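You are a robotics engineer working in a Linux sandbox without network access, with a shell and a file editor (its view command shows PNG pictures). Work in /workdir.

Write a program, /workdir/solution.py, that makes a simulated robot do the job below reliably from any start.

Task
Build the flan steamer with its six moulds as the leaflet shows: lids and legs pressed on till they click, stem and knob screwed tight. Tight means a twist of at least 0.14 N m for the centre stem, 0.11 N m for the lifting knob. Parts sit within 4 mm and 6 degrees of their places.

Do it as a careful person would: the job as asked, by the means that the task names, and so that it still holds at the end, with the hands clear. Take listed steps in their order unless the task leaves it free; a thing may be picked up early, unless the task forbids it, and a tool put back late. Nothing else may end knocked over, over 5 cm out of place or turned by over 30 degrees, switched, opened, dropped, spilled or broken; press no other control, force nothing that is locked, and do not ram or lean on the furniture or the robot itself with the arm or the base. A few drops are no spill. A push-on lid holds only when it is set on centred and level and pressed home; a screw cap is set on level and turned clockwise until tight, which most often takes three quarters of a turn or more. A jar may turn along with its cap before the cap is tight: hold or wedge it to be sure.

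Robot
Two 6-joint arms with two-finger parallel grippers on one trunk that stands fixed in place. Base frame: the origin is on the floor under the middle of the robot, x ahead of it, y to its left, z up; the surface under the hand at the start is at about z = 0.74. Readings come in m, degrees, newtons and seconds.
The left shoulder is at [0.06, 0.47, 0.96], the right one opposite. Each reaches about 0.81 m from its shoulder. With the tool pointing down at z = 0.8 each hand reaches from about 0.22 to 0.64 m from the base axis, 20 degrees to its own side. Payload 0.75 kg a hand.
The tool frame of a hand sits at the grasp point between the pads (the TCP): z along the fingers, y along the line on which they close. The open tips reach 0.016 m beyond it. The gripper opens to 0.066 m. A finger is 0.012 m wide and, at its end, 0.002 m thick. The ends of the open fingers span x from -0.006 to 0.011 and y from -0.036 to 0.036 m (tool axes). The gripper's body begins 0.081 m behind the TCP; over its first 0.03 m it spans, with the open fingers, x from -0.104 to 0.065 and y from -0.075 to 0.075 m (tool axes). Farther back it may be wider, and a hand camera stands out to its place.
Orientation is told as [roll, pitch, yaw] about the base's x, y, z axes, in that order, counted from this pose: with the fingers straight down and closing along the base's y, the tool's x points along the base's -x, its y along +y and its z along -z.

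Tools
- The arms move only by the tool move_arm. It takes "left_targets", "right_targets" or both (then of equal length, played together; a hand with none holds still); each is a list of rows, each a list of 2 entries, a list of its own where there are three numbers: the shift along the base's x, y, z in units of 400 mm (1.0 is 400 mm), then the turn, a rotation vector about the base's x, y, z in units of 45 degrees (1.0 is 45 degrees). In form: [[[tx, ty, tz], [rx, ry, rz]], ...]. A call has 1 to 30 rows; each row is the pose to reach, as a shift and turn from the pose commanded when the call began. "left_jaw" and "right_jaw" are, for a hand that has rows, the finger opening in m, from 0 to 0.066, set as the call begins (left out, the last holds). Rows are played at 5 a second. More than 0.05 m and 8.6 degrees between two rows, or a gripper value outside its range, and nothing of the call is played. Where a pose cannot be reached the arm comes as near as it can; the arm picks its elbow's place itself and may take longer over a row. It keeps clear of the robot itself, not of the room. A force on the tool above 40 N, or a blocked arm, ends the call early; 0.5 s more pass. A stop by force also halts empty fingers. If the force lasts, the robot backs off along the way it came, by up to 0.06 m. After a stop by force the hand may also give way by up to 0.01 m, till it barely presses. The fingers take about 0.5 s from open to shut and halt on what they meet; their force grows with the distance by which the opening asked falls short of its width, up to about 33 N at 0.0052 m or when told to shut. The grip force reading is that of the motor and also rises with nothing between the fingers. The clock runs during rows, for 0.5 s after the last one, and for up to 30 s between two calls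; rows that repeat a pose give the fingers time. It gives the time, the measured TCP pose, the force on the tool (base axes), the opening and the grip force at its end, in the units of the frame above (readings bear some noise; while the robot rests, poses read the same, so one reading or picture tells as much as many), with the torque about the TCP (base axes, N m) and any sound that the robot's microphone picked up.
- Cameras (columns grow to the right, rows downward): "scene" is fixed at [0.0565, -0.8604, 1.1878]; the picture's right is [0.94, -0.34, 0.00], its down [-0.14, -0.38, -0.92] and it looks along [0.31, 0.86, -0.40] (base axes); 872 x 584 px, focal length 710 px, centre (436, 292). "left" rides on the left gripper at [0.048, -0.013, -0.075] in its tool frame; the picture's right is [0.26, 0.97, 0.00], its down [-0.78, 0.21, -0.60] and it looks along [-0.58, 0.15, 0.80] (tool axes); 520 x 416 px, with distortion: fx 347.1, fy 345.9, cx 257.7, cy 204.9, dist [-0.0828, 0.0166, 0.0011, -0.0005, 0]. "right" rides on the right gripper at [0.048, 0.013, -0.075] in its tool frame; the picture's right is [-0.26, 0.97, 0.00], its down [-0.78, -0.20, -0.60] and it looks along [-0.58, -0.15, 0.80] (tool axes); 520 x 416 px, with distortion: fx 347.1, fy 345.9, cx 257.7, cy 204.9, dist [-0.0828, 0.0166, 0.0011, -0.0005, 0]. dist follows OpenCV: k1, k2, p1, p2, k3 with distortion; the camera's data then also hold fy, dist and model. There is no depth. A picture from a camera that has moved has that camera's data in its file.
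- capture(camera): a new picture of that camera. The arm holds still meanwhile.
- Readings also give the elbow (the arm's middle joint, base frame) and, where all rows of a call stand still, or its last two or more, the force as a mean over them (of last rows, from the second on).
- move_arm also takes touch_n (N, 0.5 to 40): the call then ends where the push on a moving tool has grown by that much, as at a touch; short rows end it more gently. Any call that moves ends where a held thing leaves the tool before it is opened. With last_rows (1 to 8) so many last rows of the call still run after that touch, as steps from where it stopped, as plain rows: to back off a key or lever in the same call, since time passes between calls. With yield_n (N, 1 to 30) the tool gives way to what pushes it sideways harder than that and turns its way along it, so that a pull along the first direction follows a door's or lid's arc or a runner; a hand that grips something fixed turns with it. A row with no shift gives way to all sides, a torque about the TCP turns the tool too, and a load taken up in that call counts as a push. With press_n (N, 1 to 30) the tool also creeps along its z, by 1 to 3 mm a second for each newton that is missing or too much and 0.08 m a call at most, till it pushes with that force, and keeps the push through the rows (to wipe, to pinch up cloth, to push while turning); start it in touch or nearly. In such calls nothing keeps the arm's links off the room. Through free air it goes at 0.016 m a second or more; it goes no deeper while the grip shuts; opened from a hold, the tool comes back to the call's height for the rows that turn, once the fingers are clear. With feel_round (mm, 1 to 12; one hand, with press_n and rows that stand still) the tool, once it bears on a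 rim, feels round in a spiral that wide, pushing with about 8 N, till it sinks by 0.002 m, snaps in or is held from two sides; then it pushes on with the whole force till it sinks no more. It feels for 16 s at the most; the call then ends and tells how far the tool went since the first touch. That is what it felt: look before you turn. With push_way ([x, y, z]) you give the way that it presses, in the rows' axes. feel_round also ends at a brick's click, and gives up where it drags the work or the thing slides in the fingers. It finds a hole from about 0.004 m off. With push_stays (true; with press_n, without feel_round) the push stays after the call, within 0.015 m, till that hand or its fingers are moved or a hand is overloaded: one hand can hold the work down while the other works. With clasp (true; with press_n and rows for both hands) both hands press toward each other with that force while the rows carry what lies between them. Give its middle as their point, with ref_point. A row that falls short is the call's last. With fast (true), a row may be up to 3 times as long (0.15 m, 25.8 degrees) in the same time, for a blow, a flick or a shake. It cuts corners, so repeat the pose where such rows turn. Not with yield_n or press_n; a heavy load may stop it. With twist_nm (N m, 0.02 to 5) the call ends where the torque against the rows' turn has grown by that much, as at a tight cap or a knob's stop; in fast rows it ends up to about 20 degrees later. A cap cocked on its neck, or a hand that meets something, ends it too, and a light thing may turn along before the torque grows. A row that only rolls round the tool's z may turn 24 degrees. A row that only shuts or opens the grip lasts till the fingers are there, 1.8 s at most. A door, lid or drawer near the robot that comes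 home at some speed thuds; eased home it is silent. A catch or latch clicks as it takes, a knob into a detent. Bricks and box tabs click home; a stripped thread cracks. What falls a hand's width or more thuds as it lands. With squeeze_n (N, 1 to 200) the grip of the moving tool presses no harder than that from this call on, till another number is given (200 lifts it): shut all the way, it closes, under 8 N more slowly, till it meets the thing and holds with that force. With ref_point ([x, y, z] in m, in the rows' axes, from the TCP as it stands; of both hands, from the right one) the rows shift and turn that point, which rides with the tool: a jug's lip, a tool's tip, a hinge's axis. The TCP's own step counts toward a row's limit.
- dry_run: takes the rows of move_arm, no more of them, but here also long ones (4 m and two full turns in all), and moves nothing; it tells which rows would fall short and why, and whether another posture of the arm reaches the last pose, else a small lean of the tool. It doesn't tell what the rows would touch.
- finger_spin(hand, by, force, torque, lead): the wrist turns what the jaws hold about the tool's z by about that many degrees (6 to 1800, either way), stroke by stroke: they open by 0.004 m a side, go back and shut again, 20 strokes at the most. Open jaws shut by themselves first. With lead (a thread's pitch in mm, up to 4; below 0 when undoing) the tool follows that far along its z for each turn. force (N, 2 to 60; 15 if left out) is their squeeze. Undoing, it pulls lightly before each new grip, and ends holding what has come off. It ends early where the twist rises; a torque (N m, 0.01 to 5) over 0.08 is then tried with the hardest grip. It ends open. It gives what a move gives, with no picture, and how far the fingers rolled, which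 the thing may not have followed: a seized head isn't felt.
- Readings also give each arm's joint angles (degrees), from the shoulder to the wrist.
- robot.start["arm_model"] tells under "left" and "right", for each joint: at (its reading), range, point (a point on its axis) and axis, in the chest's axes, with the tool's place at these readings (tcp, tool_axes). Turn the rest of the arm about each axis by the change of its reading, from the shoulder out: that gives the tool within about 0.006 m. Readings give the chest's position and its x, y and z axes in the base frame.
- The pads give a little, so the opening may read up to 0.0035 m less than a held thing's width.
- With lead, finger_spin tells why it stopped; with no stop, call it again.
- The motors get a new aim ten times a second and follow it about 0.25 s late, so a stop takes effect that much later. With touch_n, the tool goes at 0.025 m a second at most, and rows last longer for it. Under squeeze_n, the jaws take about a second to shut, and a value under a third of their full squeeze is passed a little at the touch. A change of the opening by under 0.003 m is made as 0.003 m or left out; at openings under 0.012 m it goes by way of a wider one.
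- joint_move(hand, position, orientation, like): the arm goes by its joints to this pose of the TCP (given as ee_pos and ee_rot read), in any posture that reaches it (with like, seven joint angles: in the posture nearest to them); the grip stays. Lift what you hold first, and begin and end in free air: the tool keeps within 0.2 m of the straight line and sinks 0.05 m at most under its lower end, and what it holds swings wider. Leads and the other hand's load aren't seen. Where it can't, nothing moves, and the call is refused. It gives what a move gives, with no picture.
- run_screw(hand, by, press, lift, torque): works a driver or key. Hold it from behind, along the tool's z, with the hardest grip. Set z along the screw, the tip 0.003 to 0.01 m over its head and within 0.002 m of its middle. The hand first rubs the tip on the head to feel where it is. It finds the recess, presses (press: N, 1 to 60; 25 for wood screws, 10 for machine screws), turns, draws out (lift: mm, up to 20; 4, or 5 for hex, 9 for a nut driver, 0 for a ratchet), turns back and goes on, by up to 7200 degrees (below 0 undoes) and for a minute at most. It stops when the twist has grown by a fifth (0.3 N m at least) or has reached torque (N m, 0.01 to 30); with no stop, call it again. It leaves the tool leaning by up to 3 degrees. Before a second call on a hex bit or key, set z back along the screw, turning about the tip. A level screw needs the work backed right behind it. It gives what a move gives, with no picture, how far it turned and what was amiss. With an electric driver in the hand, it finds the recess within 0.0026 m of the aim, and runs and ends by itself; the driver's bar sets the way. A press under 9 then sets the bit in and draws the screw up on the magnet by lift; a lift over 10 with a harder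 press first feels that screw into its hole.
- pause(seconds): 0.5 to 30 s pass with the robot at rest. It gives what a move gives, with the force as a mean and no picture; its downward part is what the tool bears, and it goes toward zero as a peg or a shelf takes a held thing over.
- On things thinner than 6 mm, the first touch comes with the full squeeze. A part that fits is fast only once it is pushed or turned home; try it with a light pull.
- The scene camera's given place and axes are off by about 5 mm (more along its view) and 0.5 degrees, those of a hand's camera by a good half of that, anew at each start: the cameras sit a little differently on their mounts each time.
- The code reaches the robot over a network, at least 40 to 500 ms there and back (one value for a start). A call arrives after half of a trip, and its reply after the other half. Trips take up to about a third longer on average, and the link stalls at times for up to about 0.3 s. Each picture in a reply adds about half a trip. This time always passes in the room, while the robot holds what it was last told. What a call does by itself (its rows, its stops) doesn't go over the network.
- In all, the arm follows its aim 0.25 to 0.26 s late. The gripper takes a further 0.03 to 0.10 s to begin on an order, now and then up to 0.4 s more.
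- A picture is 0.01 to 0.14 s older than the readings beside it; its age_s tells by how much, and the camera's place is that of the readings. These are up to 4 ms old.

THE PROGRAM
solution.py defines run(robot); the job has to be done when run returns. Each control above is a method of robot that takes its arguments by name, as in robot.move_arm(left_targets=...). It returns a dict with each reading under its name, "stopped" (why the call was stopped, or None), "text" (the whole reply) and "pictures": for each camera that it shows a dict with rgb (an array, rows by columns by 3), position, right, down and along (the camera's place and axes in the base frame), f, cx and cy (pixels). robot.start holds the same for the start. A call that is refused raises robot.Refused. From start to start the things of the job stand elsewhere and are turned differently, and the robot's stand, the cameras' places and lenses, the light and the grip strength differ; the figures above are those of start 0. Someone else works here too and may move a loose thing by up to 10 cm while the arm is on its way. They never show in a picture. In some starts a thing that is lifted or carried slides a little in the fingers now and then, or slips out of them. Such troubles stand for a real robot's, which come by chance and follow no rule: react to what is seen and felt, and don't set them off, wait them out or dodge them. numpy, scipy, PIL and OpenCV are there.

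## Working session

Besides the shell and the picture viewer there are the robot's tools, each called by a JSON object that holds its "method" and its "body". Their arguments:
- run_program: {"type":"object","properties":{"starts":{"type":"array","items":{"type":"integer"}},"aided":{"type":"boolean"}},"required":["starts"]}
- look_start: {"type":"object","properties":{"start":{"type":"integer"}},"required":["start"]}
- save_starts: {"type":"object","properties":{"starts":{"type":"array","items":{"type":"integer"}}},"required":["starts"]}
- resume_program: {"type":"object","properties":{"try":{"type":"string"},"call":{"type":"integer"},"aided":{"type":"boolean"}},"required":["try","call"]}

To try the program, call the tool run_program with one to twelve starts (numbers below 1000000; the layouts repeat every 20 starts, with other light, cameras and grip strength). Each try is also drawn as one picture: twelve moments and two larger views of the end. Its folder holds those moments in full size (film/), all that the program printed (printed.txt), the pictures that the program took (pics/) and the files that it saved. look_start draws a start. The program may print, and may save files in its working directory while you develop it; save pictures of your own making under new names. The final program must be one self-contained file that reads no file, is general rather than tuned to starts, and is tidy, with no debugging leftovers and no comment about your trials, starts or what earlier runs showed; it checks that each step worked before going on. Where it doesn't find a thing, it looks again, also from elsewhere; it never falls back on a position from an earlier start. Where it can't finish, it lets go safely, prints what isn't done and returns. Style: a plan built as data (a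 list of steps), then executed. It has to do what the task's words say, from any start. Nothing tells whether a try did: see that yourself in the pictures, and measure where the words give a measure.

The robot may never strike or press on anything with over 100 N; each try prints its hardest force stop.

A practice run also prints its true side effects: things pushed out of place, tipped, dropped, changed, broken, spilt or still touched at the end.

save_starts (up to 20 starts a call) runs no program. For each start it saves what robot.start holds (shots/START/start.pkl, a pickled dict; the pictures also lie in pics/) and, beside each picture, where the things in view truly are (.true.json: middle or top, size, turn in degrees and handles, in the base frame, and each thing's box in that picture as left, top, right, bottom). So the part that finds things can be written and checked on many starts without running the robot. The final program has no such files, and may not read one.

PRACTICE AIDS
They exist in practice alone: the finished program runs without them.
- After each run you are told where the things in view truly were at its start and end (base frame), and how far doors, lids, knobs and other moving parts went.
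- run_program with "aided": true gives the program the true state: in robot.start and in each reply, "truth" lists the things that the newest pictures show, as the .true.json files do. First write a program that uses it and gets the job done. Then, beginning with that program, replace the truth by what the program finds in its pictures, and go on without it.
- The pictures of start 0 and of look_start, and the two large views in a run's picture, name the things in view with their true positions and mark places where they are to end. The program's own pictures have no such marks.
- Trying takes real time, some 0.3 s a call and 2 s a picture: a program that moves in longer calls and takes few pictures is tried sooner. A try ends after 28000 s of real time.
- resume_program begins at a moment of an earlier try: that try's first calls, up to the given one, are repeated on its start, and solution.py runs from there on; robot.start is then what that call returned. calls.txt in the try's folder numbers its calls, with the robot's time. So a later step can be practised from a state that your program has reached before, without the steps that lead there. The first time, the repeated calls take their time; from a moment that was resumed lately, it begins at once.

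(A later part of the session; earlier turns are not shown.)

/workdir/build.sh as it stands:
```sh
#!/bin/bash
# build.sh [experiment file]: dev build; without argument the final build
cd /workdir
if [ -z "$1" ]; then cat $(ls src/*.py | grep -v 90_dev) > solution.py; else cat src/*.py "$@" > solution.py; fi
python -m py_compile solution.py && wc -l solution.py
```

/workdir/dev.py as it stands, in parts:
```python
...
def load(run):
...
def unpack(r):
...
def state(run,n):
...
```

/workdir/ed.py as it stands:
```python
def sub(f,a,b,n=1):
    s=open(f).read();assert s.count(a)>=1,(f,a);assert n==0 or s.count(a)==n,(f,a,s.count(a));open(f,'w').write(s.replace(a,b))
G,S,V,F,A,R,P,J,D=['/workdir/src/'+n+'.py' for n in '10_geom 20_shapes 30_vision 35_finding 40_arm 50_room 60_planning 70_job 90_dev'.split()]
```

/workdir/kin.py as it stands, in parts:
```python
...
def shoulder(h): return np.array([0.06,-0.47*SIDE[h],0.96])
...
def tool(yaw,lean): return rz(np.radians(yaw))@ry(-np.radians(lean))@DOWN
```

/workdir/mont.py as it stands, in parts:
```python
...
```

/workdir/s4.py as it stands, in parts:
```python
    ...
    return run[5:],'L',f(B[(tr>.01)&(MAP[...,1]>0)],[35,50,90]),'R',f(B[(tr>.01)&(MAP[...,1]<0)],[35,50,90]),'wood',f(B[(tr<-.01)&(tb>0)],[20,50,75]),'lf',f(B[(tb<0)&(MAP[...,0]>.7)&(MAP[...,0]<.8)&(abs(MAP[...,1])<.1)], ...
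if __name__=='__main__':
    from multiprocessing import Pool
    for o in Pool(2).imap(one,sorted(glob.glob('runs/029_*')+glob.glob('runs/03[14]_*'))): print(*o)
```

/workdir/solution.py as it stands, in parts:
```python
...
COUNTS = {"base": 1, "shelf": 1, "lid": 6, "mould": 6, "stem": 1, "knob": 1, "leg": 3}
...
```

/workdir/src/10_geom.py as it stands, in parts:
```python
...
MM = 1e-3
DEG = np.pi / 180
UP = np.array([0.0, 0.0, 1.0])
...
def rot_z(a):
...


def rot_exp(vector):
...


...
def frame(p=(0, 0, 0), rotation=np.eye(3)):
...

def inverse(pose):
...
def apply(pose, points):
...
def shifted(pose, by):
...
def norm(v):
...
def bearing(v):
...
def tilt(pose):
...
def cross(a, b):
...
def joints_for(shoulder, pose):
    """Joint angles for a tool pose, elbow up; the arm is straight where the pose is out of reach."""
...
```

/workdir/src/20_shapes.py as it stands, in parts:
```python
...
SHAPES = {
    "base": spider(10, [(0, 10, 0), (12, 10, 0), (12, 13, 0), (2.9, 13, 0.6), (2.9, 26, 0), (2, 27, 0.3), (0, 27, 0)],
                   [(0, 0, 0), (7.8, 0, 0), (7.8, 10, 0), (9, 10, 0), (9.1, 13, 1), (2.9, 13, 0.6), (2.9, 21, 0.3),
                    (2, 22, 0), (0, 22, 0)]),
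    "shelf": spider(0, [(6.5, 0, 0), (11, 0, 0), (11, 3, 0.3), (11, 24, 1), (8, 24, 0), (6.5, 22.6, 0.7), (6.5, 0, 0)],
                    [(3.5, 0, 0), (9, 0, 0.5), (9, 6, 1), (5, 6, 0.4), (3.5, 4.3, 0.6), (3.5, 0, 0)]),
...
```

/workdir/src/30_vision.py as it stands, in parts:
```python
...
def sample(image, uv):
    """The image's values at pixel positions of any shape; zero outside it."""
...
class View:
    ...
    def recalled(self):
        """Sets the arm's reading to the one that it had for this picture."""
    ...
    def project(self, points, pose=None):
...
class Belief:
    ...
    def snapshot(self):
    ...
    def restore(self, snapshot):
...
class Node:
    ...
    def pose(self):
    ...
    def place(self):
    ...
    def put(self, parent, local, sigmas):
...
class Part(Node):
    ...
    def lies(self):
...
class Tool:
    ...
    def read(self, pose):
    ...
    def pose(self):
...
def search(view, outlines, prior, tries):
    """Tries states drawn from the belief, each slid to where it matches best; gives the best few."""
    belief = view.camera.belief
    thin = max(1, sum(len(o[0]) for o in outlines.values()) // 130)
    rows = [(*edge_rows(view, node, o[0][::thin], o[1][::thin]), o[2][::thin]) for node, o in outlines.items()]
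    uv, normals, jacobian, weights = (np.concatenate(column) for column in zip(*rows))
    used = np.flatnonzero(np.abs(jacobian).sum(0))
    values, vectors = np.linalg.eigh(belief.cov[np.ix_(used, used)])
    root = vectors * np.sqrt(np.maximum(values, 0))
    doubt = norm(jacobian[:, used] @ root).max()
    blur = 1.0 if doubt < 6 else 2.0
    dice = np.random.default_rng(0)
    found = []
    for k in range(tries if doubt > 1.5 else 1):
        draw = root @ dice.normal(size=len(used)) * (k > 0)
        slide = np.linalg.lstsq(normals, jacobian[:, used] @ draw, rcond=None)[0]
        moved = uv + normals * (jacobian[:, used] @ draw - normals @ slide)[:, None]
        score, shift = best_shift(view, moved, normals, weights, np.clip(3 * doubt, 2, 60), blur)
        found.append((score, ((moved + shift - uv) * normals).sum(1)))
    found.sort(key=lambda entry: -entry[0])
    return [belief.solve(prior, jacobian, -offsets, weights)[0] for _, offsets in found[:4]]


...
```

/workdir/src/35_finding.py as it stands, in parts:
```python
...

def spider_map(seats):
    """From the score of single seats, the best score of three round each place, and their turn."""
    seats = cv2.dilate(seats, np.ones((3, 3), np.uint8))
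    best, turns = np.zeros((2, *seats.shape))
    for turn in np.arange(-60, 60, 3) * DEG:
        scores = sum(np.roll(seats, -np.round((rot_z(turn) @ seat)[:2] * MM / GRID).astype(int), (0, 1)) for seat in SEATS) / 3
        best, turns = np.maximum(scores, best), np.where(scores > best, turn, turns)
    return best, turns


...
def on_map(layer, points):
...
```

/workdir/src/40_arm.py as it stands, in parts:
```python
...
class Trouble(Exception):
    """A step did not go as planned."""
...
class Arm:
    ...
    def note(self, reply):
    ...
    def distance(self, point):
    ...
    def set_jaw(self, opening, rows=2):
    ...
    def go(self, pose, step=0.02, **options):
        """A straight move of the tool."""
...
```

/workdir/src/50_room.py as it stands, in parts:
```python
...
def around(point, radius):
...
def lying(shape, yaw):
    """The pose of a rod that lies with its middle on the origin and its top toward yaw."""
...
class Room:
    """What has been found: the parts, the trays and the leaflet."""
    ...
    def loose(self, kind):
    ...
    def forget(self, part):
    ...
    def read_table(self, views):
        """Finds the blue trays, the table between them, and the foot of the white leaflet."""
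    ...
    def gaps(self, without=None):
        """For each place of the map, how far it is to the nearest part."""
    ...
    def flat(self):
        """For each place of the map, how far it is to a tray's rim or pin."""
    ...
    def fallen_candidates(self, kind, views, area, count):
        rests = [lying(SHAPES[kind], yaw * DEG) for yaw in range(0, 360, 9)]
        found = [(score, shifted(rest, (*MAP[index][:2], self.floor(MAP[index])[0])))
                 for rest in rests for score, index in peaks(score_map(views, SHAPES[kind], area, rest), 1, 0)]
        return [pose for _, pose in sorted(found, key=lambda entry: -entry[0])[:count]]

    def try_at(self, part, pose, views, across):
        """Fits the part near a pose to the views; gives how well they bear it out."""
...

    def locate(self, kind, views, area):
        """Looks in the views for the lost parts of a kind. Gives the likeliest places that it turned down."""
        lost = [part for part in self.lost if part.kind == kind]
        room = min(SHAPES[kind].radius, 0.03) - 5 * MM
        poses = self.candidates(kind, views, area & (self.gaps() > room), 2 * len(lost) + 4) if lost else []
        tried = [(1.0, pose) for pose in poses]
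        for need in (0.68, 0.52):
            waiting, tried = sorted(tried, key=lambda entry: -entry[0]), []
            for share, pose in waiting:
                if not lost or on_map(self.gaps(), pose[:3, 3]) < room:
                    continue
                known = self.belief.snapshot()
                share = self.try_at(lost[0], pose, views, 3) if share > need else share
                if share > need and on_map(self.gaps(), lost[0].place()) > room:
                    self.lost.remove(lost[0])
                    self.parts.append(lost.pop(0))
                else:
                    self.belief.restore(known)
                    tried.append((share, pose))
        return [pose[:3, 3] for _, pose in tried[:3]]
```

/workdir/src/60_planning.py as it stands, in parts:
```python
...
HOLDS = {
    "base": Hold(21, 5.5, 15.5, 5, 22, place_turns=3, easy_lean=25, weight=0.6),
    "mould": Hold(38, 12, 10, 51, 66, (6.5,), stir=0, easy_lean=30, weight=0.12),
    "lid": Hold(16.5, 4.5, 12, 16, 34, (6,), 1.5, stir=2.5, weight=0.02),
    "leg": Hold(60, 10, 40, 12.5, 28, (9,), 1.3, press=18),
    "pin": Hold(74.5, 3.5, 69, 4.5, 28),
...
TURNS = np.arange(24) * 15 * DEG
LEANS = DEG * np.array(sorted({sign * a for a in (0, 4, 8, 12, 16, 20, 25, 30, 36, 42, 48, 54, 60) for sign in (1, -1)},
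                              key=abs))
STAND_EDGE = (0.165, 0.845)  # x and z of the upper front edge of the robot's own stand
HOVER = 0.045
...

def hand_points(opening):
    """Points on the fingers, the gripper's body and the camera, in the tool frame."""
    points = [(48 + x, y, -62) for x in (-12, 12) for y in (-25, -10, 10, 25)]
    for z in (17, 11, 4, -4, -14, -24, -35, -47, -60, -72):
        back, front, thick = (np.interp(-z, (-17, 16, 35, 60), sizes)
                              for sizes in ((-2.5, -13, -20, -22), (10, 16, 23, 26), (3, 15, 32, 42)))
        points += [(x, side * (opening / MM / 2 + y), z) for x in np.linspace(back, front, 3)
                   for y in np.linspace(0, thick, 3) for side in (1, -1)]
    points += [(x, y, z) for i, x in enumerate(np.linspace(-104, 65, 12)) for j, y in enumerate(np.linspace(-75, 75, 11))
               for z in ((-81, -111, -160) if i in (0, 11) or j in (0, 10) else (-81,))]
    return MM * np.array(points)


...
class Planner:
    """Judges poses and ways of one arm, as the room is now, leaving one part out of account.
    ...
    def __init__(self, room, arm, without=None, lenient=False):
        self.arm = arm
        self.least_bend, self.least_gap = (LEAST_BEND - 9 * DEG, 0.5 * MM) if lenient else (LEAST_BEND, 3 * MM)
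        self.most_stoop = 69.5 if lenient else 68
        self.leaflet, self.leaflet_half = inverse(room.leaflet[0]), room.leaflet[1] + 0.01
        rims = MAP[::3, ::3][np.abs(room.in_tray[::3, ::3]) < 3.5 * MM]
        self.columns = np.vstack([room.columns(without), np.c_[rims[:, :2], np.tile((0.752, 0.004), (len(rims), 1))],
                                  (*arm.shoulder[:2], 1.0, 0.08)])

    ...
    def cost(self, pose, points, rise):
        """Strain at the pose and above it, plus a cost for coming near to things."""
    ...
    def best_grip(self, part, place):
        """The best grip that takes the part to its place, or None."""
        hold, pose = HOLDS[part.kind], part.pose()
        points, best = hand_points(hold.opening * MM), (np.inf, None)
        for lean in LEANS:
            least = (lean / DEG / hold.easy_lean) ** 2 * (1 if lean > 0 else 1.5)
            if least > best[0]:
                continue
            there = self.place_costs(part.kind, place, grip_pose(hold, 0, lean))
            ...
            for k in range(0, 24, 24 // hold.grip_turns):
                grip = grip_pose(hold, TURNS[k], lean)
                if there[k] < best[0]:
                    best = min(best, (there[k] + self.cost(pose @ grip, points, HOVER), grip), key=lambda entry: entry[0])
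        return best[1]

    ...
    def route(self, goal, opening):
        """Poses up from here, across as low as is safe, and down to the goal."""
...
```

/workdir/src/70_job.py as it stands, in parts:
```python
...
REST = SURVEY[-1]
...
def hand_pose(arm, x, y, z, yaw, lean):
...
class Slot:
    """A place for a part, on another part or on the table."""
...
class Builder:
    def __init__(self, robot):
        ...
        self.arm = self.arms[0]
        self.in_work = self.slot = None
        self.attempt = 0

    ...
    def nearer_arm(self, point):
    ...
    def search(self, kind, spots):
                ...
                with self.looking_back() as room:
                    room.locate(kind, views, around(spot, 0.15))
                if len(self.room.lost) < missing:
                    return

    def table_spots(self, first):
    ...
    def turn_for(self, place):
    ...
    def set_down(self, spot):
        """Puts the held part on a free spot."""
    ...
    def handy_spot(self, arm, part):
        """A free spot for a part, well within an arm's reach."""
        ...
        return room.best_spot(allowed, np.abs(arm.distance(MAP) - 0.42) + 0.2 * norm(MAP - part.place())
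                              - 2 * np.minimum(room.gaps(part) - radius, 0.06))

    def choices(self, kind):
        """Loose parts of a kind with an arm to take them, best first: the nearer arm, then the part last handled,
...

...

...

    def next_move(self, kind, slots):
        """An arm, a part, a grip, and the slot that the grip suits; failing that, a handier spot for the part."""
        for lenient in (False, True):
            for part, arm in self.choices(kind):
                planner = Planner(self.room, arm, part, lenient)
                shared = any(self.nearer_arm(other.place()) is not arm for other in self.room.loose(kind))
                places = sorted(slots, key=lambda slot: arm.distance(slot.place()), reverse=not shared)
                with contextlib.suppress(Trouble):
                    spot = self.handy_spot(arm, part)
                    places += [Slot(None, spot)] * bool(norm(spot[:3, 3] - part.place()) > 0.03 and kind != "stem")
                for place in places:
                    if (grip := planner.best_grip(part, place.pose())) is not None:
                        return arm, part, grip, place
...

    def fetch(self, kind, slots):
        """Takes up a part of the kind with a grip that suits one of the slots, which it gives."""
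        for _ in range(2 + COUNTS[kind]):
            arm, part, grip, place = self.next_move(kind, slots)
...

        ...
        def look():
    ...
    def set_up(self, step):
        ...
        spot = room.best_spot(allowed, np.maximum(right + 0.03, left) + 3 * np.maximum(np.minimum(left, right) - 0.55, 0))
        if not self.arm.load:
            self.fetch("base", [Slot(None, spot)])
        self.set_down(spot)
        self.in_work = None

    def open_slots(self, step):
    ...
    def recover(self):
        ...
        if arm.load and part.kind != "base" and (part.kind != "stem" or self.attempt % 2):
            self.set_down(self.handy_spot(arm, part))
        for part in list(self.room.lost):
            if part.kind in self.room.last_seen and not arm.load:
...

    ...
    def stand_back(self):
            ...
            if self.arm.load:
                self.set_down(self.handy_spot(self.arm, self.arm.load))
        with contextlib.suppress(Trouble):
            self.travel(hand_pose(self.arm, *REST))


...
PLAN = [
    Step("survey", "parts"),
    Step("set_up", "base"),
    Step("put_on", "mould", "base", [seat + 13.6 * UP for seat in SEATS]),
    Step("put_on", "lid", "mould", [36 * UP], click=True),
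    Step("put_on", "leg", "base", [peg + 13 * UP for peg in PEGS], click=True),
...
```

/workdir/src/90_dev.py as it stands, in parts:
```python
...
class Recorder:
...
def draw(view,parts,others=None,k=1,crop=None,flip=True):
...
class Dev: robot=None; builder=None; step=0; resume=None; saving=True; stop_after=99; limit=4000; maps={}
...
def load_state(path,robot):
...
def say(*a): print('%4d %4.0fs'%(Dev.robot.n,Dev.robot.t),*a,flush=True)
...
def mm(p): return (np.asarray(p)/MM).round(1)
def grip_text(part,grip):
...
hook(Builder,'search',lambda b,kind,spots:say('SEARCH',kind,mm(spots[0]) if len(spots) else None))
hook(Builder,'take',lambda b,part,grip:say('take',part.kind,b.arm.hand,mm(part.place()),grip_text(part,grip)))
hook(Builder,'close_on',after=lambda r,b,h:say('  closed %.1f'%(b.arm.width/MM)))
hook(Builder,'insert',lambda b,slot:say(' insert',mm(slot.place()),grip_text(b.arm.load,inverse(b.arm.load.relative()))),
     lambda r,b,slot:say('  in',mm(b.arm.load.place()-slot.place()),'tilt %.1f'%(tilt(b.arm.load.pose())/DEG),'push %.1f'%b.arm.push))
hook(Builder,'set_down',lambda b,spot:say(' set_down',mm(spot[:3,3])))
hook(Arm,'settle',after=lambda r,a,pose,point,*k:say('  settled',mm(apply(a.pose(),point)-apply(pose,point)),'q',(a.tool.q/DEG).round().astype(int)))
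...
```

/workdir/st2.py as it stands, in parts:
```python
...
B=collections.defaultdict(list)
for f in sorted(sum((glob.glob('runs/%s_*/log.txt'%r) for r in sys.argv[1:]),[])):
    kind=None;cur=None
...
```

```bash
cd /workdir; python - <<'E'
from ed import *
sub(R,'''    def locate(self, kind, views, area):
        """Looks in the views for the lost parts of a kind. Gives the likeliest places that it turned down."""
        lost = [part for part in self.lost if part.kind == kind]
        room = min(SHAPES[kind].radius, 0.03) - 5 * MM
        poses = self.candidates(kind, views, area & (self.gaps() > room), 2 * len(lost) + 4) if lost else []
''','''    def locate(self, kind, views, area, fallen=False):
        """Looks in the views for the lost parts of a kind. Gives the likeliest places that it turned down."""
        lost = [part for part in self.lost if part.kind == kind]
        room = min(SHAPES[kind].radius, 0.03) - 5 * MM
        candidates = self.fallen_candidates if fallen else self.candidates
        poses = candidates(kind, views, area & (self.gaps() > room), 2 * len(lost) + 4) if lost else []
''')
E
cat > u1.py <<'E'
from dev import *
run='runs/034_start64';b=state(run,333);start,log=load(run);room=b.room;arm=b.arms[0]
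stem=room.loose('stem')[0];room.forget(stem);V=[];I=[]
for i in range(340,385):
    n,kw,r=log[i]
    if n=='capture':
        if kw['camera']!='right': continue
        arm.picture=lambda:unpack(r)['pictures']['right'];v=arm.look();v.n=i;V.append(v)
    else: arm.note(r)
print([v.n for v in V])
spot=np.array([.476,-.348,.744])
for views in [[v] for v in V[:6]]+[V[:2],V[:3]]:
    t=time.time();C=room.fallen_candidates('stem',views,around(spot,.15)&(room.gaps()>.007),6);t=time.time()-t
    k=b.belief.snapshot();o=[]
    for c in C:
        s=room.try_at(stem,c,views,3);o.append('%.0f>%.0f %.2f'%(bearing(c[:,2])/DEG,bearing(stem.pose()[:,2])/DEG,s))
        if c is C[0]: best=(mm(stem.place()),tilt(stem.pose())/DEG);I.append(draw(views[0].recalled(),[stem],room.parts))
        b.belief.restore(k)
    print([v.n for v in views],'%.0fs'%t,best,o)
cv2.imwrite('tmp/m.png',np.vstack([np.hstack(I[:3]),np.hstack(I[3:6])]))
E
python u1.py
```

```text
[346, 348, 350, 352, 354, 356, 358, 360, 362, 364, 366, 368, 370, 372, 374, 376, 378, 380, 382, 384]
[346] 5s (array([ 439.8, -402.5,  754.2]), np.float64(94.29979964345206)) ['180>-180 0.48', '-171>-171 0.29', '171>180 0.52', '90>87 0.46', '81>81 0.32', '-90>-92 0.47']
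[348] 5s (array([ 459. , -356. ,  755.8]), np.float64(90.0)) ['180>180 0.40', '-171>-171 0.22', '-162>-162 0.22', '171>178 0.60', '0>0 0.34', '9>9 0.20']
[350] 5s (array([ 460.2, -367. ,  758.1]), np.float64(84.93615664944184)) ['180>180 0.54', '171>178 0.54', '-171>-171 0.28', '-162>-162 0.30', '-144>-144 0.34', '0>0 0.37']
[352] 5s (array([ 458.9, -365.2,  759. ]), np.float64(83.45900208451974)) ['180>179 0.66', '171>179 0.66', '-90>-90 0.33', '-171>-171 0.22', '-99>-99 0.22', '81>81 0.42']
[354] 5s (array([ 461. , -358. ,  755.8]), np.float64(90.0)) ['180>180 0.41', '171>171 0.36', '-171>-171 0.13', '-9>-9 0.21', '-18>-18 0.20', '-90>-90 0.21']
[356] 5s (array([ 497.2, -421.8,  755.8]), np.float64(90.0)) ['162>162 0.25', '153>153 0.18', '-171>-171 0.33', '171>171 0.16', '-162>-162 0.37', '-90>-90 0.29']
[346, 348] 9s (array([ 459.8, -363.8,  754.8]), np.float64(89.5291126396383)) ['180>178 0.61', '-171>-171 0.26', '171>178 0.61', '-162>-162 0.22', '90>90 0.22', '0>0 0.35']
[346, 348, 350] 13s (array([ 460.2, -364.7,  754.4]), np.float64(89.40565950433378)) ['180>178 0.60', '-171>-171 0.28', '171>178 0.60', '-162>-162 0.29', '162>162 0.30', '0>0 0.23']
```

View /workdir/tmp/m.png

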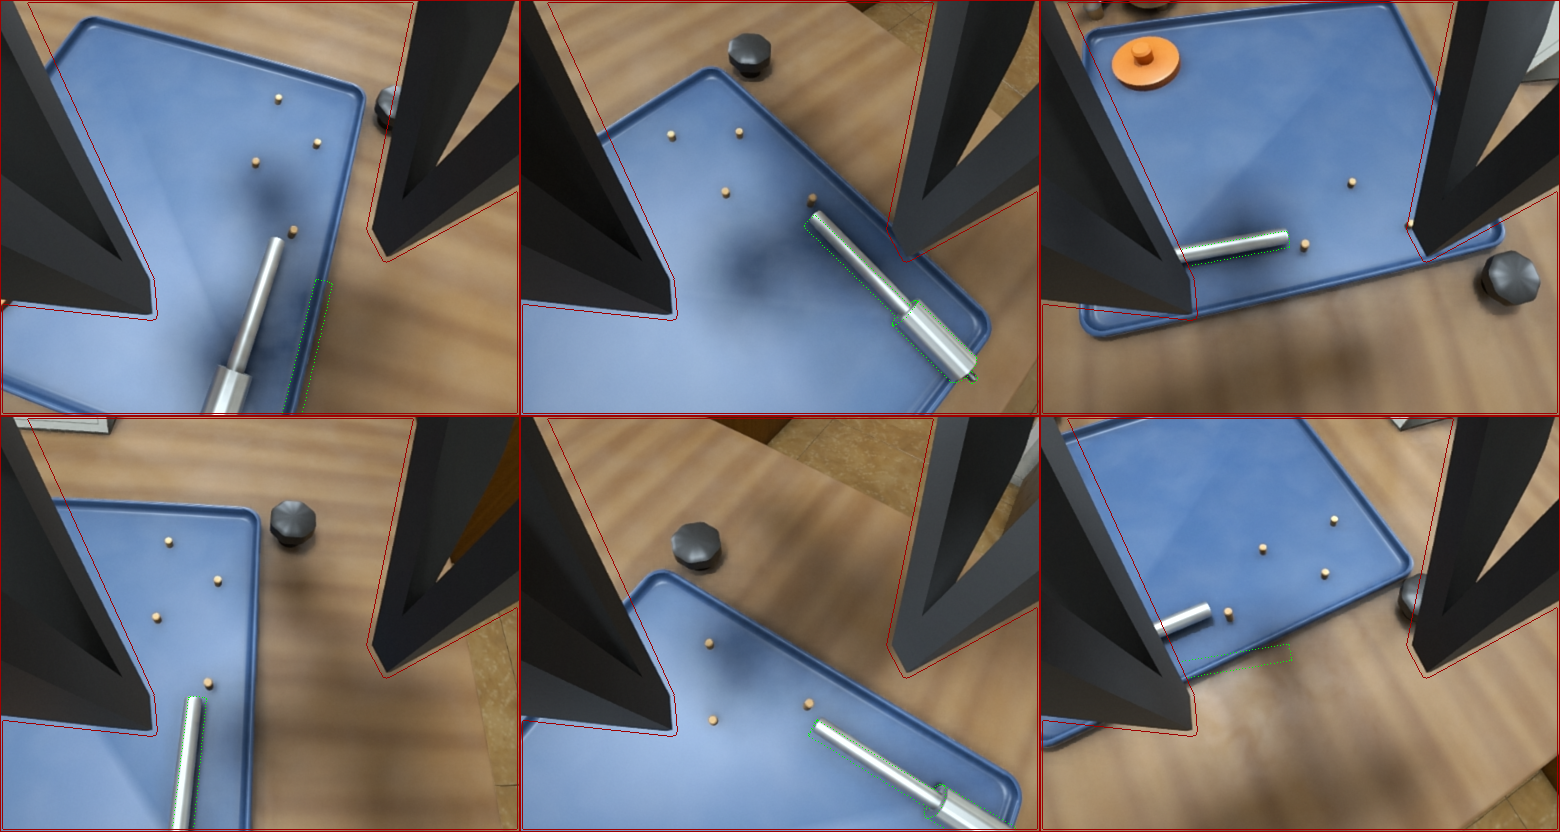

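```bash
cd /workdir; cat > u1.py <<'E'
from dev import *
run='runs/034_start64';b=state(run,333);start,log=load(run);room=b.room;arm=b.arms[0]
stem=room.loose('stem')[0];room.forget(stem);V=[];I=[]
for i in range(340,456):
    n,kw,r=log[i]
    if n=='capture':
        if kw['camera']!='right': continue
        arm.picture=lambda:unpack(r)['pictures']['right'];v=arm.look();v.n=i;V.append(v)
    else: arm.note(r)
spot=np.array([.476,-.348,.744])
for j in range(0,len(V)-2,3):
  views=V[j:j+3]
  C=room.fallen_candidates('stem',views,around(spot,.2)&(room.gaps()>.007),6)
  for across in (3,6):
    k=b.belief.snapshot();o=[]
    for c in C:
        s=room.try_at(stem,c,views,across);o.append('%.0f>%.0f %.2f'%(bearing(c[:,2])/DEG,bearing(stem.pose()[:,2])/DEG,s))
        if c is C[0]:
            best=(mm(stem.place()),round(tilt(stem.pose())/DEG,1))
            if across==6 and j<6: I+=[draw(v.recalled(),[stem],room.parts,2,(520,416)) for v in views]
        b.belief.restore(k)
    print(views[0].n,across,*best,o)
cv2.imwrite('tmp/m.png',np.vstack([np.hstack(I[:3]),np.hstack(I[3:6])]))
E
python u1.py
```

```text
346 3 [ 460.2 -364.7  754.4] 89.4 ['180>178 0.60', '-171>-171 0.26', '171>178 0.60', '-162>-162 0.29', '-99>-99 0.22', '162>162 0.30']
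346 6 [ 460.1 -364.9  754. ] 89.3 ['180>178 0.59', '-171>-179 0.40', '171>178 0.60', '-162>-162 0.29', '-99>-99 0.32', '162>162 0.27']
352 3 [ 459.6 -366.8  754.7] 84.4 ['180>179 0.59', '171>178 0.53', '-171>-171 0.30', '162>175 0.33', '-162>-162 0.24', '90>90 0.24']
352 6 [ 460.  -363.5  757.4] 90.8 ['180>178 0.56', '171>179 0.56', '-171>-171 0.30', '162>175 0.30', '-162>-162 0.27', '90>90 0.26']
358 3 [ 460.7 -360.8  753. ] 93.8 ['180>180 0.45', '171>171 0.31', '162>162 0.39', '-18>-18 0.22', '9>9 0.27', '-171>-171 0.22']
358 6 [ 460.7 -366.8  744.4] 90.0 ['180>178 0.61', '171>171 0.27', '162>162 0.39', '-18>-18 0.26', '9>9 0.35', '-171>-171 0.30']
364 3 [ 458.5 -365.3  754.5] 89.9 ['180>178 0.57', '-171>-171 0.23', '171>175 0.44', '-162>-162 0.19', '162>162 0.18', '-99>-99 0.31']
364 6 [ 454.5 -366.3  762.8] 84.6 ['180>179 0.47', '-171>-171 0.31', '171>177 0.54', '-162>-162 0.16', '162>162 0.24', '-99>-99 0.31']
370 3 [ 460.9 -363.6  756.4] 89.5 ['180>178 0.49', '-171>-171 0.32', '171>171 0.25', '-162>-162 0.18', '0>0 0.37', '-9>-9 0.37']
370 6 [ 460.7 -361.3  756.2] 90.5 ['180>178 0.53', '-171>-171 0.33', '171>171 0.28', '-162>-162 0.24', '0>0 0.39', '-9>-9 0.31']
376 3 [ 620.  -405.   755.8] 90.0 ['90>90 0.25', '171>171 0.31', '-99>-99 0.12', '180>180 0.35', '81>87 0.25', '-18>-18 0.31']
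376 6 [ 620.  -405.   755.8] 90.0 ['90>90 0.24', '171>171 0.31', '-99>-99 0.18', '180>180 0.37', '81>81 0.22', '-18>-18 0.30']
382 3 [ 611.4 -415.9  755.3] 90.3 ['171>171 0.45', '-90>-90 0.33', '180>180 0.30', '-171>-171 0.27', '-162>-162 0.17', '-99>-94 0.32']
382 6 [ 611.4 -412.2  752.7] 86.1 ['171>178 0.61', '-90>-90 0.34', '180>180 0.33', '-171>-171 0.20', '-162>-162 0.18', '-99>-99 0.34']
388 3 [ 606.  -207.   755.8] 90.0 ['-90>-90 0.22', '90>90 0.26', '-99>-99 0.25', '81>81 0.12', '-81>-81 0.24', '72>72 0.07']
388 6 [ 606.  -207.   755.8] 90.0 ['-90>-90 0.24', '90>90 0.30', '-99>-99 0.24', '81>81 0.22', '-81>-81 0.25', '72>72 0.14']
394 3 [ 331.8 -178.8  751.8] 90.0 ['-108>-108 0.22', '-81>-89 0.28', '-99>-93 0.34', '-126>-126 0.18', '-90>-92 0.37', '99>99 0.11']
394 6 [ 331.8 -178.8  751.8] 90.0 ['-108>-108 0.23', '-81>-90 0.29', '-99>-93 0.40', '-126>-126 0.19', '-90>-92 0.38', '99>99 0.14']
```

View /workdir/tmp/m.png

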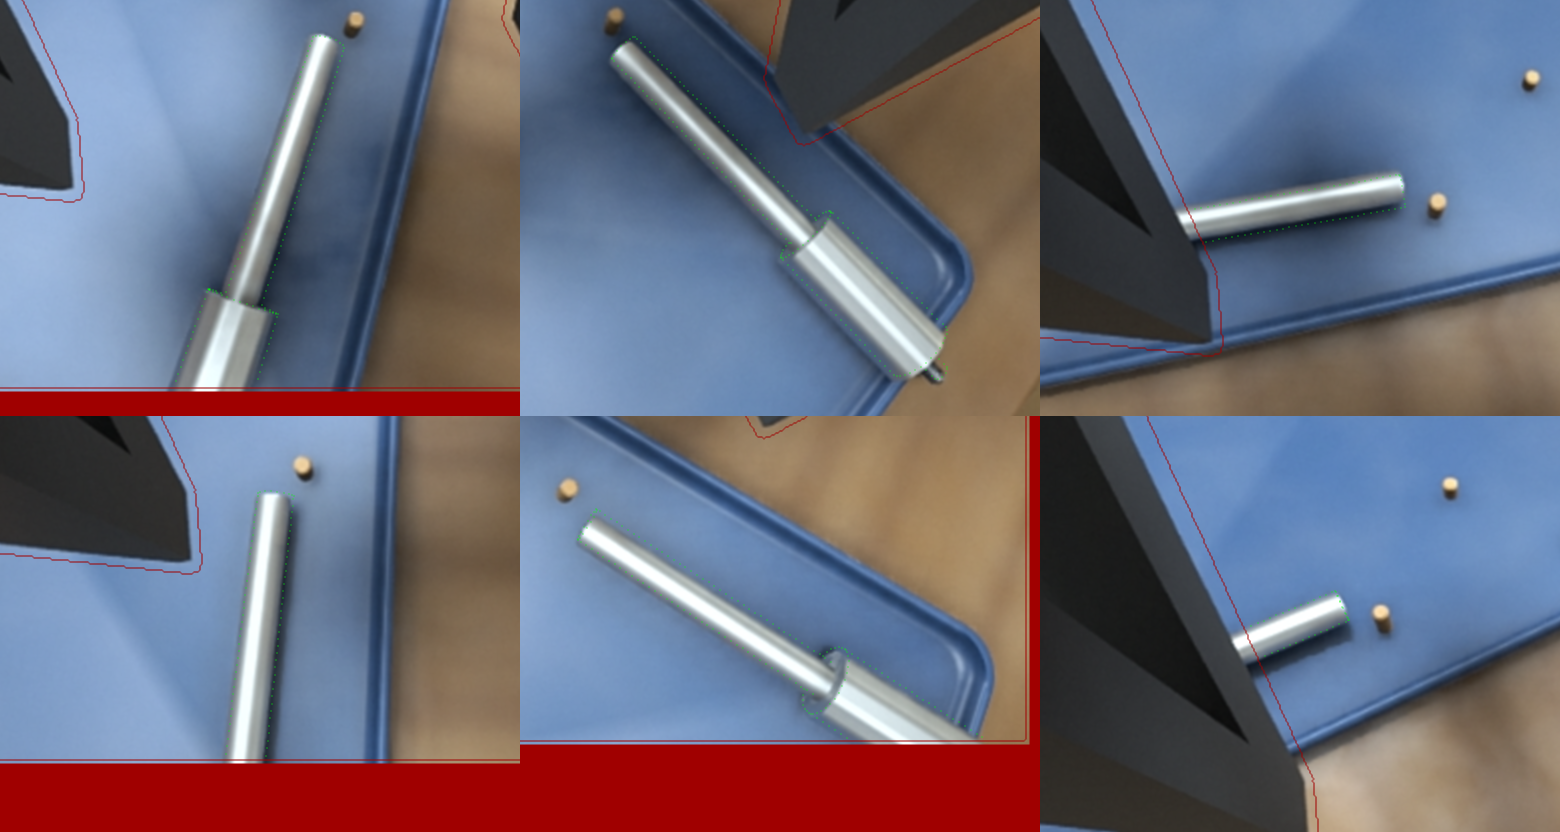

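```bash
cd /workdir; python - <<'E'
from ed import *
sub(F,'''def spider_map(seats):''','''def shine(views, shape, pose):
    """The share of a lying rod's length at which the views show something paler than on both sides of it."""
    axis = apply(pose, np.outer(np.linspace(0.05, 0.85, 20) * shape.height, UP))
    aside = np.cross(pose[:3, 2], UP) * (shape.radius + 8 * MM)
    paler = []
    for view in views:
        uv = view.recalled().project(np.array([axis, axis + aside, axis - aside]))
        middle, *sides = sample(cv2.dilate(view.rgb.min(2), np.ones((5, 5), np.uint8)), uv)
        paler += list((middle > 1.15 * np.maximum(*sides))[sample(view.clear, uv).min(0) > 0.99])
    return sum(paler) / (len(paler) + 5)


def spider_map(seats):''')
sub(R,'''        return [pose for _, pose in sorted(found, key=lambda entry: -entry[0])[:count]]
''','''        found.sort(key=lambda entry: -entry[0])
        return [pose for _, pose in found if shine(views, SHAPES[kind], pose) > 0.5][:count]
''')
sub(P,'''LEANS = DEG * np.array(sorted({sign * a for a in (0, 4, 8, 12, 16, 20, 25, 30, 36, 42, 48, 54, 60) for sign in (1, -1)},
                              key=abs))
''','''LEANS = (0, 4, 8, 12, 16, 20, 25, 30, 36, 42, 48, 54, 60)
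LYING_LEANS = (60, 54, 66, 48, 75, 90, 105, 120)
''')
sub(P,'''def hand_points(opening):''','''def grip_leans(part):
    """The leans of the hand against a part's axis that are worth trying, each with its cost."""
    if part.lies():
        return [(sign * a * DEG, ((a - 60) / 30) ** 2) for a in LYING_LEANS for sign in (-1, 1)]
    return [(sign * a * DEG, (a / HOLDS[part.kind].easy_lean) ** 2 * factor) for a in LEANS for sign, factor in ((1, 1), (-1, 1.5))]


def hand_points(opening):''')
sub(P,'''        points, best = hand_points(hold.opening * MM), (np.inf, None)
        for lean in LEANS:
            least = (lean / DEG / hold.easy_lean) ** 2 * (1 if lean > 0 else 1.5)
            if least > best[0]:
''','''        hold = hold._replace(depth=hold.width / 5) if part.lies() else hold
        points, best = hand_points(hold.opening * MM), (np.inf, None)
        for lean, least in grip_leans(part):
            if least > best[0]:
''')
sub(P,'''                if there[k] < best[0]:
''','''                if there[k] < best[0] and abs((pose @ grip)[2, 1]) < 0.14:
''')
sub(P,'''                                  (*arm.shoulder[:2], 1.0, 0.08)])''','''                                  *((*pin[:2], 0.755, 0.003) for pin in room.pins), (*arm.shoulder[:2], 1.0, 0.08)])''')
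sub(J,'''                    room.locate(kind, views, around(spot, 0.15))
''','''                    room.locate(kind, views, around(spot, 0.15))
                    if kind in RODS and kind in room.last_seen and len(views) > 1:
                        room.locate(kind, views, around(spot, 0.2), fallen=True)
''')
sub(J,'''                              - 2 * np.minimum(room.gaps(part) - radius, 0.06))
''','''                              - 2 * np.minimum(room.gaps(part) - radius, 0.06)
                              - 2 * np.minimum(room.flat(), part.shape.height / 2))
''')
sub(J,'''    def next_move(self, kind, slots):
        """An arm, a part, a grip, and the slot that the grip suits; failing that, a handier spot for the part."""
        for lenient in (False, True):
            for part, arm in self.choices(kind):
                planner = Planner(self.room, arm, part, lenient)
                shared = any(self.nearer_arm(other.place()) is not arm for other in self.room.loose(kind))
                places = sorted(slots, key=lambda slot: arm.distance(slot.place()), reverse=not shared)
                with contextlib.suppress(Trouble):
                    spot = self.handy_spot(arm, part)
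                    places += [Slot(None, spot)] * bool(norm(spot[:3, 3] - part.place()) > 0.03 and kind != "stem")
                for place in places:
''','''    def places_for(self, part, arm, slots):
        """Where an arm may take a part, best first: the slots, else a handier spot. A fallen rod is first stood up,
        or else laid with its top toward the arm so that it can be."""
        if part.lies():
            spot = self.handy_spot(arm, part)
            toward = bearing(arm.shoulder - spot[:3, 3])
            yield Slot(None, spot)
            yield from (Slot(None, spot @ lying(part.shape, toward + a * DEG)) for a in (0, 45, -45, 90, -90))
        else:
            shared = any(self.nearer_arm(other.place()) is not arm for other in self.room.loose(part.kind))
            yield from sorted(slots, key=lambda slot: arm.distance(slot.place()), reverse=not shared)
            with contextlib.suppress(Trouble):
                if part.kind != "stem" and norm((spot := self.handy_spot(arm, part))[:3, 3] - part.place()) > 0.03:
                    yield Slot(None, spot)

    def next_move(self, kind, slots):
        """An arm, a part, a grip, and the place that the grip suits."""
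        for lenient in (False, True):
            for part, arm in self.choices(kind):
                planner = Planner(self.room, arm, part, lenient)
                for place in self.places_for(part, arm, slots):
''')
sub(J,'''range(2 + COUNTS[kind])''','''range(3 + COUNTS[kind])''')
sub(J,'''            if not self.arm.load:
                self.slot = self.fetch(step.kind, slots)
            arm, part = self.arm, self.arm.load
            slot = Slot(self.slot.carrier, self.slot.local @ self.turn_for(self.slot.pose()))
''','''            slot = slots[0] if self.arm.load else self.fetch(step.kind, slots)
            arm, part = self.arm, self.arm.load
            slot = Slot(slot.carrier, slot.local @ self.turn_for(slot.pose()))
''')
sub(J,'''self.in_work = self.slot = None''','''self.in_work = None''')
E
cat > u1.py <<'E'
from dev import *
run='runs/034_start64';b=state(run,333);start,log=load(run);room=b.room;arm=b.arms[0]
stem=room.loose('stem')[0];room.forget(stem);V=[];I=[]
for i in range(340,456):
    n,kw,r=log[i]
    if n=='capture':
        if kw['camera']!='right': continue
        arm.picture=lambda:unpack(r)['pictures']['right'];v=arm.look();v.n=i;V.append(v)
    else: arm.note(r)
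spot=np.array([.476,-.348,.744]);Gl=Room.read_table.__globals__;sh=shine;Gl['shine']=lambda *a:1
for j in range(0,len(V)-2,3):
  for views in (V[j:j+2],V[j:j+3]):
    C=room.fallen_candidates('stem',views,around(spot,.2)&(room.gaps()>.007),6)
    print(views[0].n,len(views),*['%.0f %s %.2f|'%(bearing(c[:,2])/DEG,mm(c[:2,3]).astype(int),sh(views,stem.shape,c)) for c in C])
E
python u1.py
```

```text
346 2 180 [ 459 -358] 0.88| -171 [ 460 -360] 0.34| 171 [ 458 -372] 0.73| -99 [ 322 -207] 0.00| -90 [ 308 -205] 0.00| -162 [ 457 -342] 0.29|
346 3 180 [ 461 -360] 0.90| -171 [ 460 -360] 0.44| 171 [ 458 -372] 0.74| -162 [ 459 -348] 0.36| -99 [ 322 -207] 0.00| 162 [ 459 -369] 0.38|
352 2 180 [ 461 -360] 0.83| 171 [ 460 -372] 0.57| -171 [ 464 -360] 0.35| -108 [ 641 -260] 0.17| -99 [ 630 -257] 0.18| -90 [ 610 -255] 0.00|
352 3 180 [ 461 -360] 0.85| 171 [ 460 -372] 0.53| -171 [ 464 -362] 0.31| 162 [ 459 -371] 0.50| -162 [ 461 -346] 0.32| 90 [ 636 -313] 0.00|
358 2 180 [ 461 -362] 0.58| 171 [ 460 -370] 0.55| -171 [ 460 -360] 0.58| 54 [ 302 -264] 0.00| 9 [ 319 -396] 0.09| -90 [ 588 -401] 0.00|
358 3 180 [ 461 -362] 0.69| 171 [ 402 -358] 0.40| 162 [ 401 -363] 0.40| -18 [ 312 -336] 0.31| 9 [ 319 -396] 0.08| -171 [ 500 -386] 0.18|
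364 2 180 [ 459 -362] 0.89| -171 [ 452 -366] 0.07| 171 [ 458 -378] 0.38| -162 [ 447 -350] 0.29| 162 [ 447 -421] 0.04| 90 [ 554 -549] 0.00|
364 3 180 [ 459 -362] 0.92| -171 [ 458 -362] 0.17| 171 [ 458 -376] 0.46| -162 [ 451 -348] 0.27| 162 [ 449 -421] 0.03| -99 [ 632 -259] 0.00|
370 2 180 [ 457 -358] 0.78| -171 [ 452 -352] 0.54| 171 [ 458 -368] 0.55| 0 [ 217 -380] 0.00| -162 [ 447 -348] 0.31| 81 [ 306 -486] 0.00|
370 3 180 [ 461 -362] 0.78| -171 [ 456 -360] 0.25| 171 [ 454 -404] 0.00| -162 [ 449 -350] 0.29| 0 [ 221 -378] 0.00| -9 [ 315 -362] 0.29|
376 2 81 [ 618 -404] 0.17| 90 [ 618 -405] 0.00| 171 [ 586 -414] 0.00| 18 [ 416 -423] 0.00| -90 [ 520 -257] 0.00| -99 [ 630 -313] 0.02|
376 3 90 [ 620 -405] 0.00| 171 [ 586 -416] 0.00| -99 [ 632 -313] 0.10| 180 [ 595 -416] 0.03| 81 [ 620 -404] 0.11| -18 [ 492 -150] 0.00|
382 2 171 [ 612 -416] 0.00| 180 [ 615 -388] 0.00| -171 [ 618 -392] 0.14| -90 [ 632 -297] 0.00| -108 [ 639 -332] 0.15| -162 [ 615 -384] 0.00|
382 3 171 [ 612 -416] 0.00| -90 [ 634 -297] 0.00| 180 [ 619 -388] 0.07| -171 [ 618 -392] 0.14| -162 [ 615 -384] 0.00| -99 [ 638 -321] 0.17|
388 2 -90 [ 396 -125] 0.46| -99 [ 406 -125] 0.46| 90 [ 608 -279] 0.14| 54 [ 526 -250] 0.00| 36 [ 495 -219] 0.00| 63 [ 545 -260] 0.00|
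388 3 -90 [ 606 -207] 0.00| 90 [ 608 -279] 0.06| -99 [ 638 -167] 0.36| 81 [ 368 -296] 0.18| -81 [ 624 -221] 0.29| 72 [ 346 -289] 0.00|
394 2 117 [ 425 -272] 0.12| 108 [ 407 -279] 0.13| 99 [ 388 -284] 0.16| 126 [ 441 -262] 0.12| 171 [ 454 -220] 0.00| 144 [ 464 -239] 0.04|
394 3 -108 [ 331 -178] 0.05| -81 [ 304 -169] 0.00| -99 [ 328 -165] 0.00| -126 [ 353 -191] 0.00| -90 [ 308 -169] 0.00| 99 [ 386 -286] 0.07|
```

```bash
cd /workdir; python - <<'E'
from ed import *
sub(R,"SHAPES[kind], pose) > 0.5]","SHAPES[kind], pose) > 0.55]")
sub(R,"for need in (0.68, 0.52):","for need in (0.68, 0.42 if fallen else 0.52):")
sub(J,'''    def choices(self, kind):''','''    def put_aside(self):
        """Sets the held part down on a handy spot, upright or lying as it is held."""
        part = self.arm.load
        rest = lying(part.shape, bearing(part.pose()[:, 2])) if part.lies() else np.eye(4)
        self.set_down(self.handy_spot(self.arm, part) @ rest)

    def choices(self, kind):''')
sub(J,'''            self.set_down(self.handy_spot(arm, part))
''','''            self.put_aside()
''')
sub(J,'''                self.set_down(self.handy_spot(self.arm, self.arm.load))
''','''                self.put_aside()
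''')
sub(D,"grip_text(part,grip)))\nhook(Builder,'close_on'","grip_text(part,grip),'LIES %.0f tilt %.0f grip %.0f'%(bearing(part.pose()[:,2])/DEG,tilt(part.pose())/DEG,180-tilt(grip)/DEG) if part.lies() else ''))\nhook(Builder,'close_on'")
sub(D,"say(' set_down',mm(spot[:3,3]))","say(' set_down',mm(spot[:3,3]),'tilt %.0f'%(tilt(spot)/DEG))")
E
cat > u2.py <<'E'
from dev import *
import re
kind=sys.argv[1]
def one(run):
    L=open(run+'/log.txt').read();m=re.search(r'(\d+) +\d+s ===== put_on '+kind,L)
    if not m: return run
    Dev.saving=False;b=load_state('%s/state%s.pkl'%(run,m.group(1)),Recorder(type('R',(),{'start':0,'Refused':Exception})()));room=b.room
    step=[s for s in PLAN if s.kind==kind][0];slots=b.open_slots(step);part=room.loose(kind)[0];p0=part.place();out=[];t=time.time()
    b.in_work=part
    for o in room.loose(kind)[1:]: o.kind='x'
    for yaw in range(0,360,30):
        pose=frame(p0+(-.01,.01,0))@lying(part.shape,yaw*DEG)@frame(part.shape.height/2*UP)
        part.put(None,pose,np.zeros(6));g=room.gaps(part)
        if on_map(g,apply(pose,part.shape.discs[:,:3])).min()<.012: out.append('-');continue
        s=''
        try:
            for k in range(4):
                arm,part,grip,place=b.next_move(kind,slots)
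                if place in slots: break
                arm.tool.read(hand_pose(arm,*REST));Planner(room,arm).route(shifted(part.pose()@grip,HOVER*UP),.04)
                arm.tool.read(shifted(part.pose()@grip,.025*UP));part.put(arm.tool,inverse(grip),np.zeros(6));arm.load=part;b.arm=arm
                try:
                    turn=b.turn_for(place.pose());r=Planner(room,arm,part).route(shifted(place.pose()@turn@grip,.025*UP),.024)
                    Q=np.array([joints_for(arm.shoulder,x) for x in r])/DEG
                finally: arm.load=None
                part.put(None,place.pose()@turn,np.zeros(6));s+='%s%.0f'%('L' if part.lies() else 'S',(180-tilt(grip)/DEG)*np.sign(-grip[2,0]))+('!' if np.abs(np.diff(Q,axis=0)).max()>20 else '')
            else: s+='LOOP'
        except Trouble as e: s+='X(%s)'%str(e)[9:20]
        out.append(s)
    return run[5:]+' %s %.0fs '%(mm(p0[:2]).astype(int),time.time()-t)+' '.join(out)
if __name__=='__main__':
    from multiprocessing import Pool
    R={int(r.split('start')[1])%20:r for r in sorted(glob.glob('runs/029_*')+glob.glob('runs/03[14]_*')) if not r.endswith('77')}
    for o in Pool(2).imap(one,[R[k] for k in sorted(R)][:int(sys.argv[2])]): print(o,flush=True)
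E
timeout 550 python u2.py stem 20
```

```text
034_start82 [ 469 -472] 8s S75 S75 S54 S60 S66 S-75 S-90 X(no way to t) S66 S60 S60 -
034_start63 [ 473 -508] 8s S75 S75 S60 - - S-75 L-90S-75 S-75 S60 S60 S60 X(no way to t)
034_start64 [ 471 -372] 4s S90 S90 S66 S-60 S-60 S-75 S-75 S-75 S-75 S60 S60 -
029_start25 [ 418 -417] 7s S60 S60 S60 S60 S60 S-75 S-90 S-90 S60 S60 X(no way to t) -
034_start66 [ 468 -368] 8s S75 S75 S66 S-60 - X(no way to t) L-90S-75 S90 S-75 S60 S60 -
031_start47 [ 369 -419] 9s S90 S90 S60 S60 S-66 S-90 L-105S-75 X(no way to t) - S60 S60 S60
034_start88 [ 479 -313] 5s L-90S-75 L90L-90S-75 S-75 S-60 - - - S-75 S-75 S60 S60 S75
034_start69 [ 421 -416] 8s S66 S60 S60 S60 S60 S-75 S-90 X(no way to t) S66 S60 S60 -
029_start30 [ 372 -417] 3s S60 S60 S60 - - S-90 S-90 S-90 S-75 S60 S60 S60
029_start31 [ 422 -415] 11s S66 S60 S54 S60 S60 S-75 S-90 X(no way to t) S-75 S60 X(no way to t) -
031_start32 [ 371 -468] 13s S60 S75 S60 S60 S-66 S-90 L-105S-75 X(no way to t) S-66 S60 - X(no way to t)
029_start33 [ 428 -415] 2s S66 S66 S60 S60 S60 S-75 S-90 - - S60 S60 S54
031_start34 [ 424 -417] 3s S75 S75 S60 - - S-75 S-90 S-75 S-75 S60 S60 S54
029_start35 [ 426 -411] 3s S66 S66 S60 S60 S60 S-75 - S-75 S-75 S60 S60 S66
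034_start76 [ 479 -465] 12s S75 S75 S60 S54 S66 S-75 S-90 - X(no way to t) S54 S54 X(no way to t)
031_start57 [ 476 -318] 10s S90 S90 S-75 S-60 - X(no way to t) S-75 - - S60 S60 S75
034_start98 [ 530 -308] 10s L-105S-75 L105S-75 L-90S-75 S75 - - S-75 X(no way to t) - S-66 S60 S90
029_start39 [ 424 -465] 7s S66 S60 S60 S60 S60 S-75 - X(no way to t) S60 S60 - -
```

```bash
cd /workdir; cat > ex/drop.py <<'E'
# ---- experiment: let the rod fall now and then
class X: kind='stem'; ways=[]; skip=0
_insert=Builder.insert
def insert(b,slot):
    arm=b.arm;part=arm.load
    if part.kind==X.kind and X.skip: X.skip-=1
    elif part.kind==X.kind and X.ways:
        way=X.ways.pop(0)*DEG;say('DROP toward',way/DEG)
        piv=frame(arm.pose()[:3,3]);arm.go(shifted(piv@frame(rotation=rot_exp(rot_z(way)[:,1]*(9 if X.kind=='stem' else 22)*DEG))@inverse(piv)@arm.pose(),.005*UP),.01,free=False)
        arm.set_jaw(.066,6);arm.go(shifted(arm.pose(),.04*UP),free=False);arm.set_jaw(0)
        raise Trouble('a part slipped out')
    return _insert(b,slot)
Builder.insert=insert
E
cat > ex/r.py <<'E'
Dev.resume='/workdir/runs/034_start64/state333.pkl'; Dev.stop_after=6
X.skip=1;X.ways=[90,0,-70]
E
./build.sh ex/drop.py ex/r.py
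```

```text
2016 solution.py
```

{"method": "resume_program", "body": {"try": "034_start64", "call": 333, "aided": true}}

```text
start 64: the program ran to its end; ended at 1592 s after 123 calls; force stops 0; side effects: none; picture: runs/035_start64/film.png
truly, at the start (base frame, m): steamer base middle [0.492, 0.008, 0.753], turned -90.0 degrees; pudding mould middle [0.753, 0.375, 0.761], turned -146.0 degrees; pudding mould middle [0.575, 0.295, 0.765], turned -90.0 degrees; pudding mould middle [0.592, 0.198, 0.765], turned -180.0 degrees; pudding mould middle [0.499, 0.376, 0.765], turned 93.0 degrees; pudding mould middle [0.364, 0.377, 0.765], turned 178.0 degrees; pudding mould middle [0.472, 0.186, 0.765], turned 110.0 degrees; steamer shelf middle [0.539, -0.205, 0.756], turned -90.0 degrees; mould lid middle [0.342, 0.473, 0.751], turned -62.0 degrees; mould lid middle [0.429, 0.291, 0.755], turned 75.0 degrees; mould lid middle [0.373, 0.203, 0.755], turned -90.0 degrees; mould lid middle [0.373, -0.163, 0.755], turned -90.0 degrees; mould lid middle [0.373, -0.255, 0.755], turned -90.0 degrees; mould lid middle [0.405, -0.356, 0.755], turned -142.0 degrees; shelf leg middle [0.595, -0.323, 0.782], turned -90.0 degrees; shelf leg middle [0.56, -0.367, 0.782], turned -90.0 degrees
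truly, at the end (base frame, m): steamer base middle [0.357, -0.017, 0.753], turned -91.0 degrees; pudding mould middle [0.753, 0.375, 0.761], turned -146.0 degrees; pudding mould middle [0.575, 0.295, 0.765], turned -90.0 degrees; pudding mould middle [0.592, 0.198, 0.765], turned -180.0 degrees; pudding mould middle [0.384, 0.027, 0.774], turned 41.0 degrees; pudding mould middle [0.383, -0.062, 0.774], turned 119.0 degrees; pudding mould middle [0.306, -0.016, 0.774], turned 40.0 degrees; steamer shelf middle [0.357, -0.017, 0.833], turned -91.0 degrees; mould lid middle [0.306, -0.016, 0.8], turned 163.0 degrees; mould lid middle [0.429, 0.291, 0.755], turned 75.0 degrees; mould lid middle [0.373, 0.203, 0.755], turned -90.0 degrees; mould lid middle [0.373, -0.163, 0.755], turned -90.0 degrees; mould lid middle [0.384, 0.027, 0.8], turned -61.0 degrees; mould lid middle [0.383, -0.062, 0.8], turned 112.0 degrees; shelf leg middle [0.324, 0.042, 0.792], turned -59.0 degrees; shelf leg middle [0.425, -0.018, 0.792], turned 30.0 degrees
put_on stem: a part slipped out
Traceback (most recent call last):
<run_path>.DeadEnd: no stem was found
```

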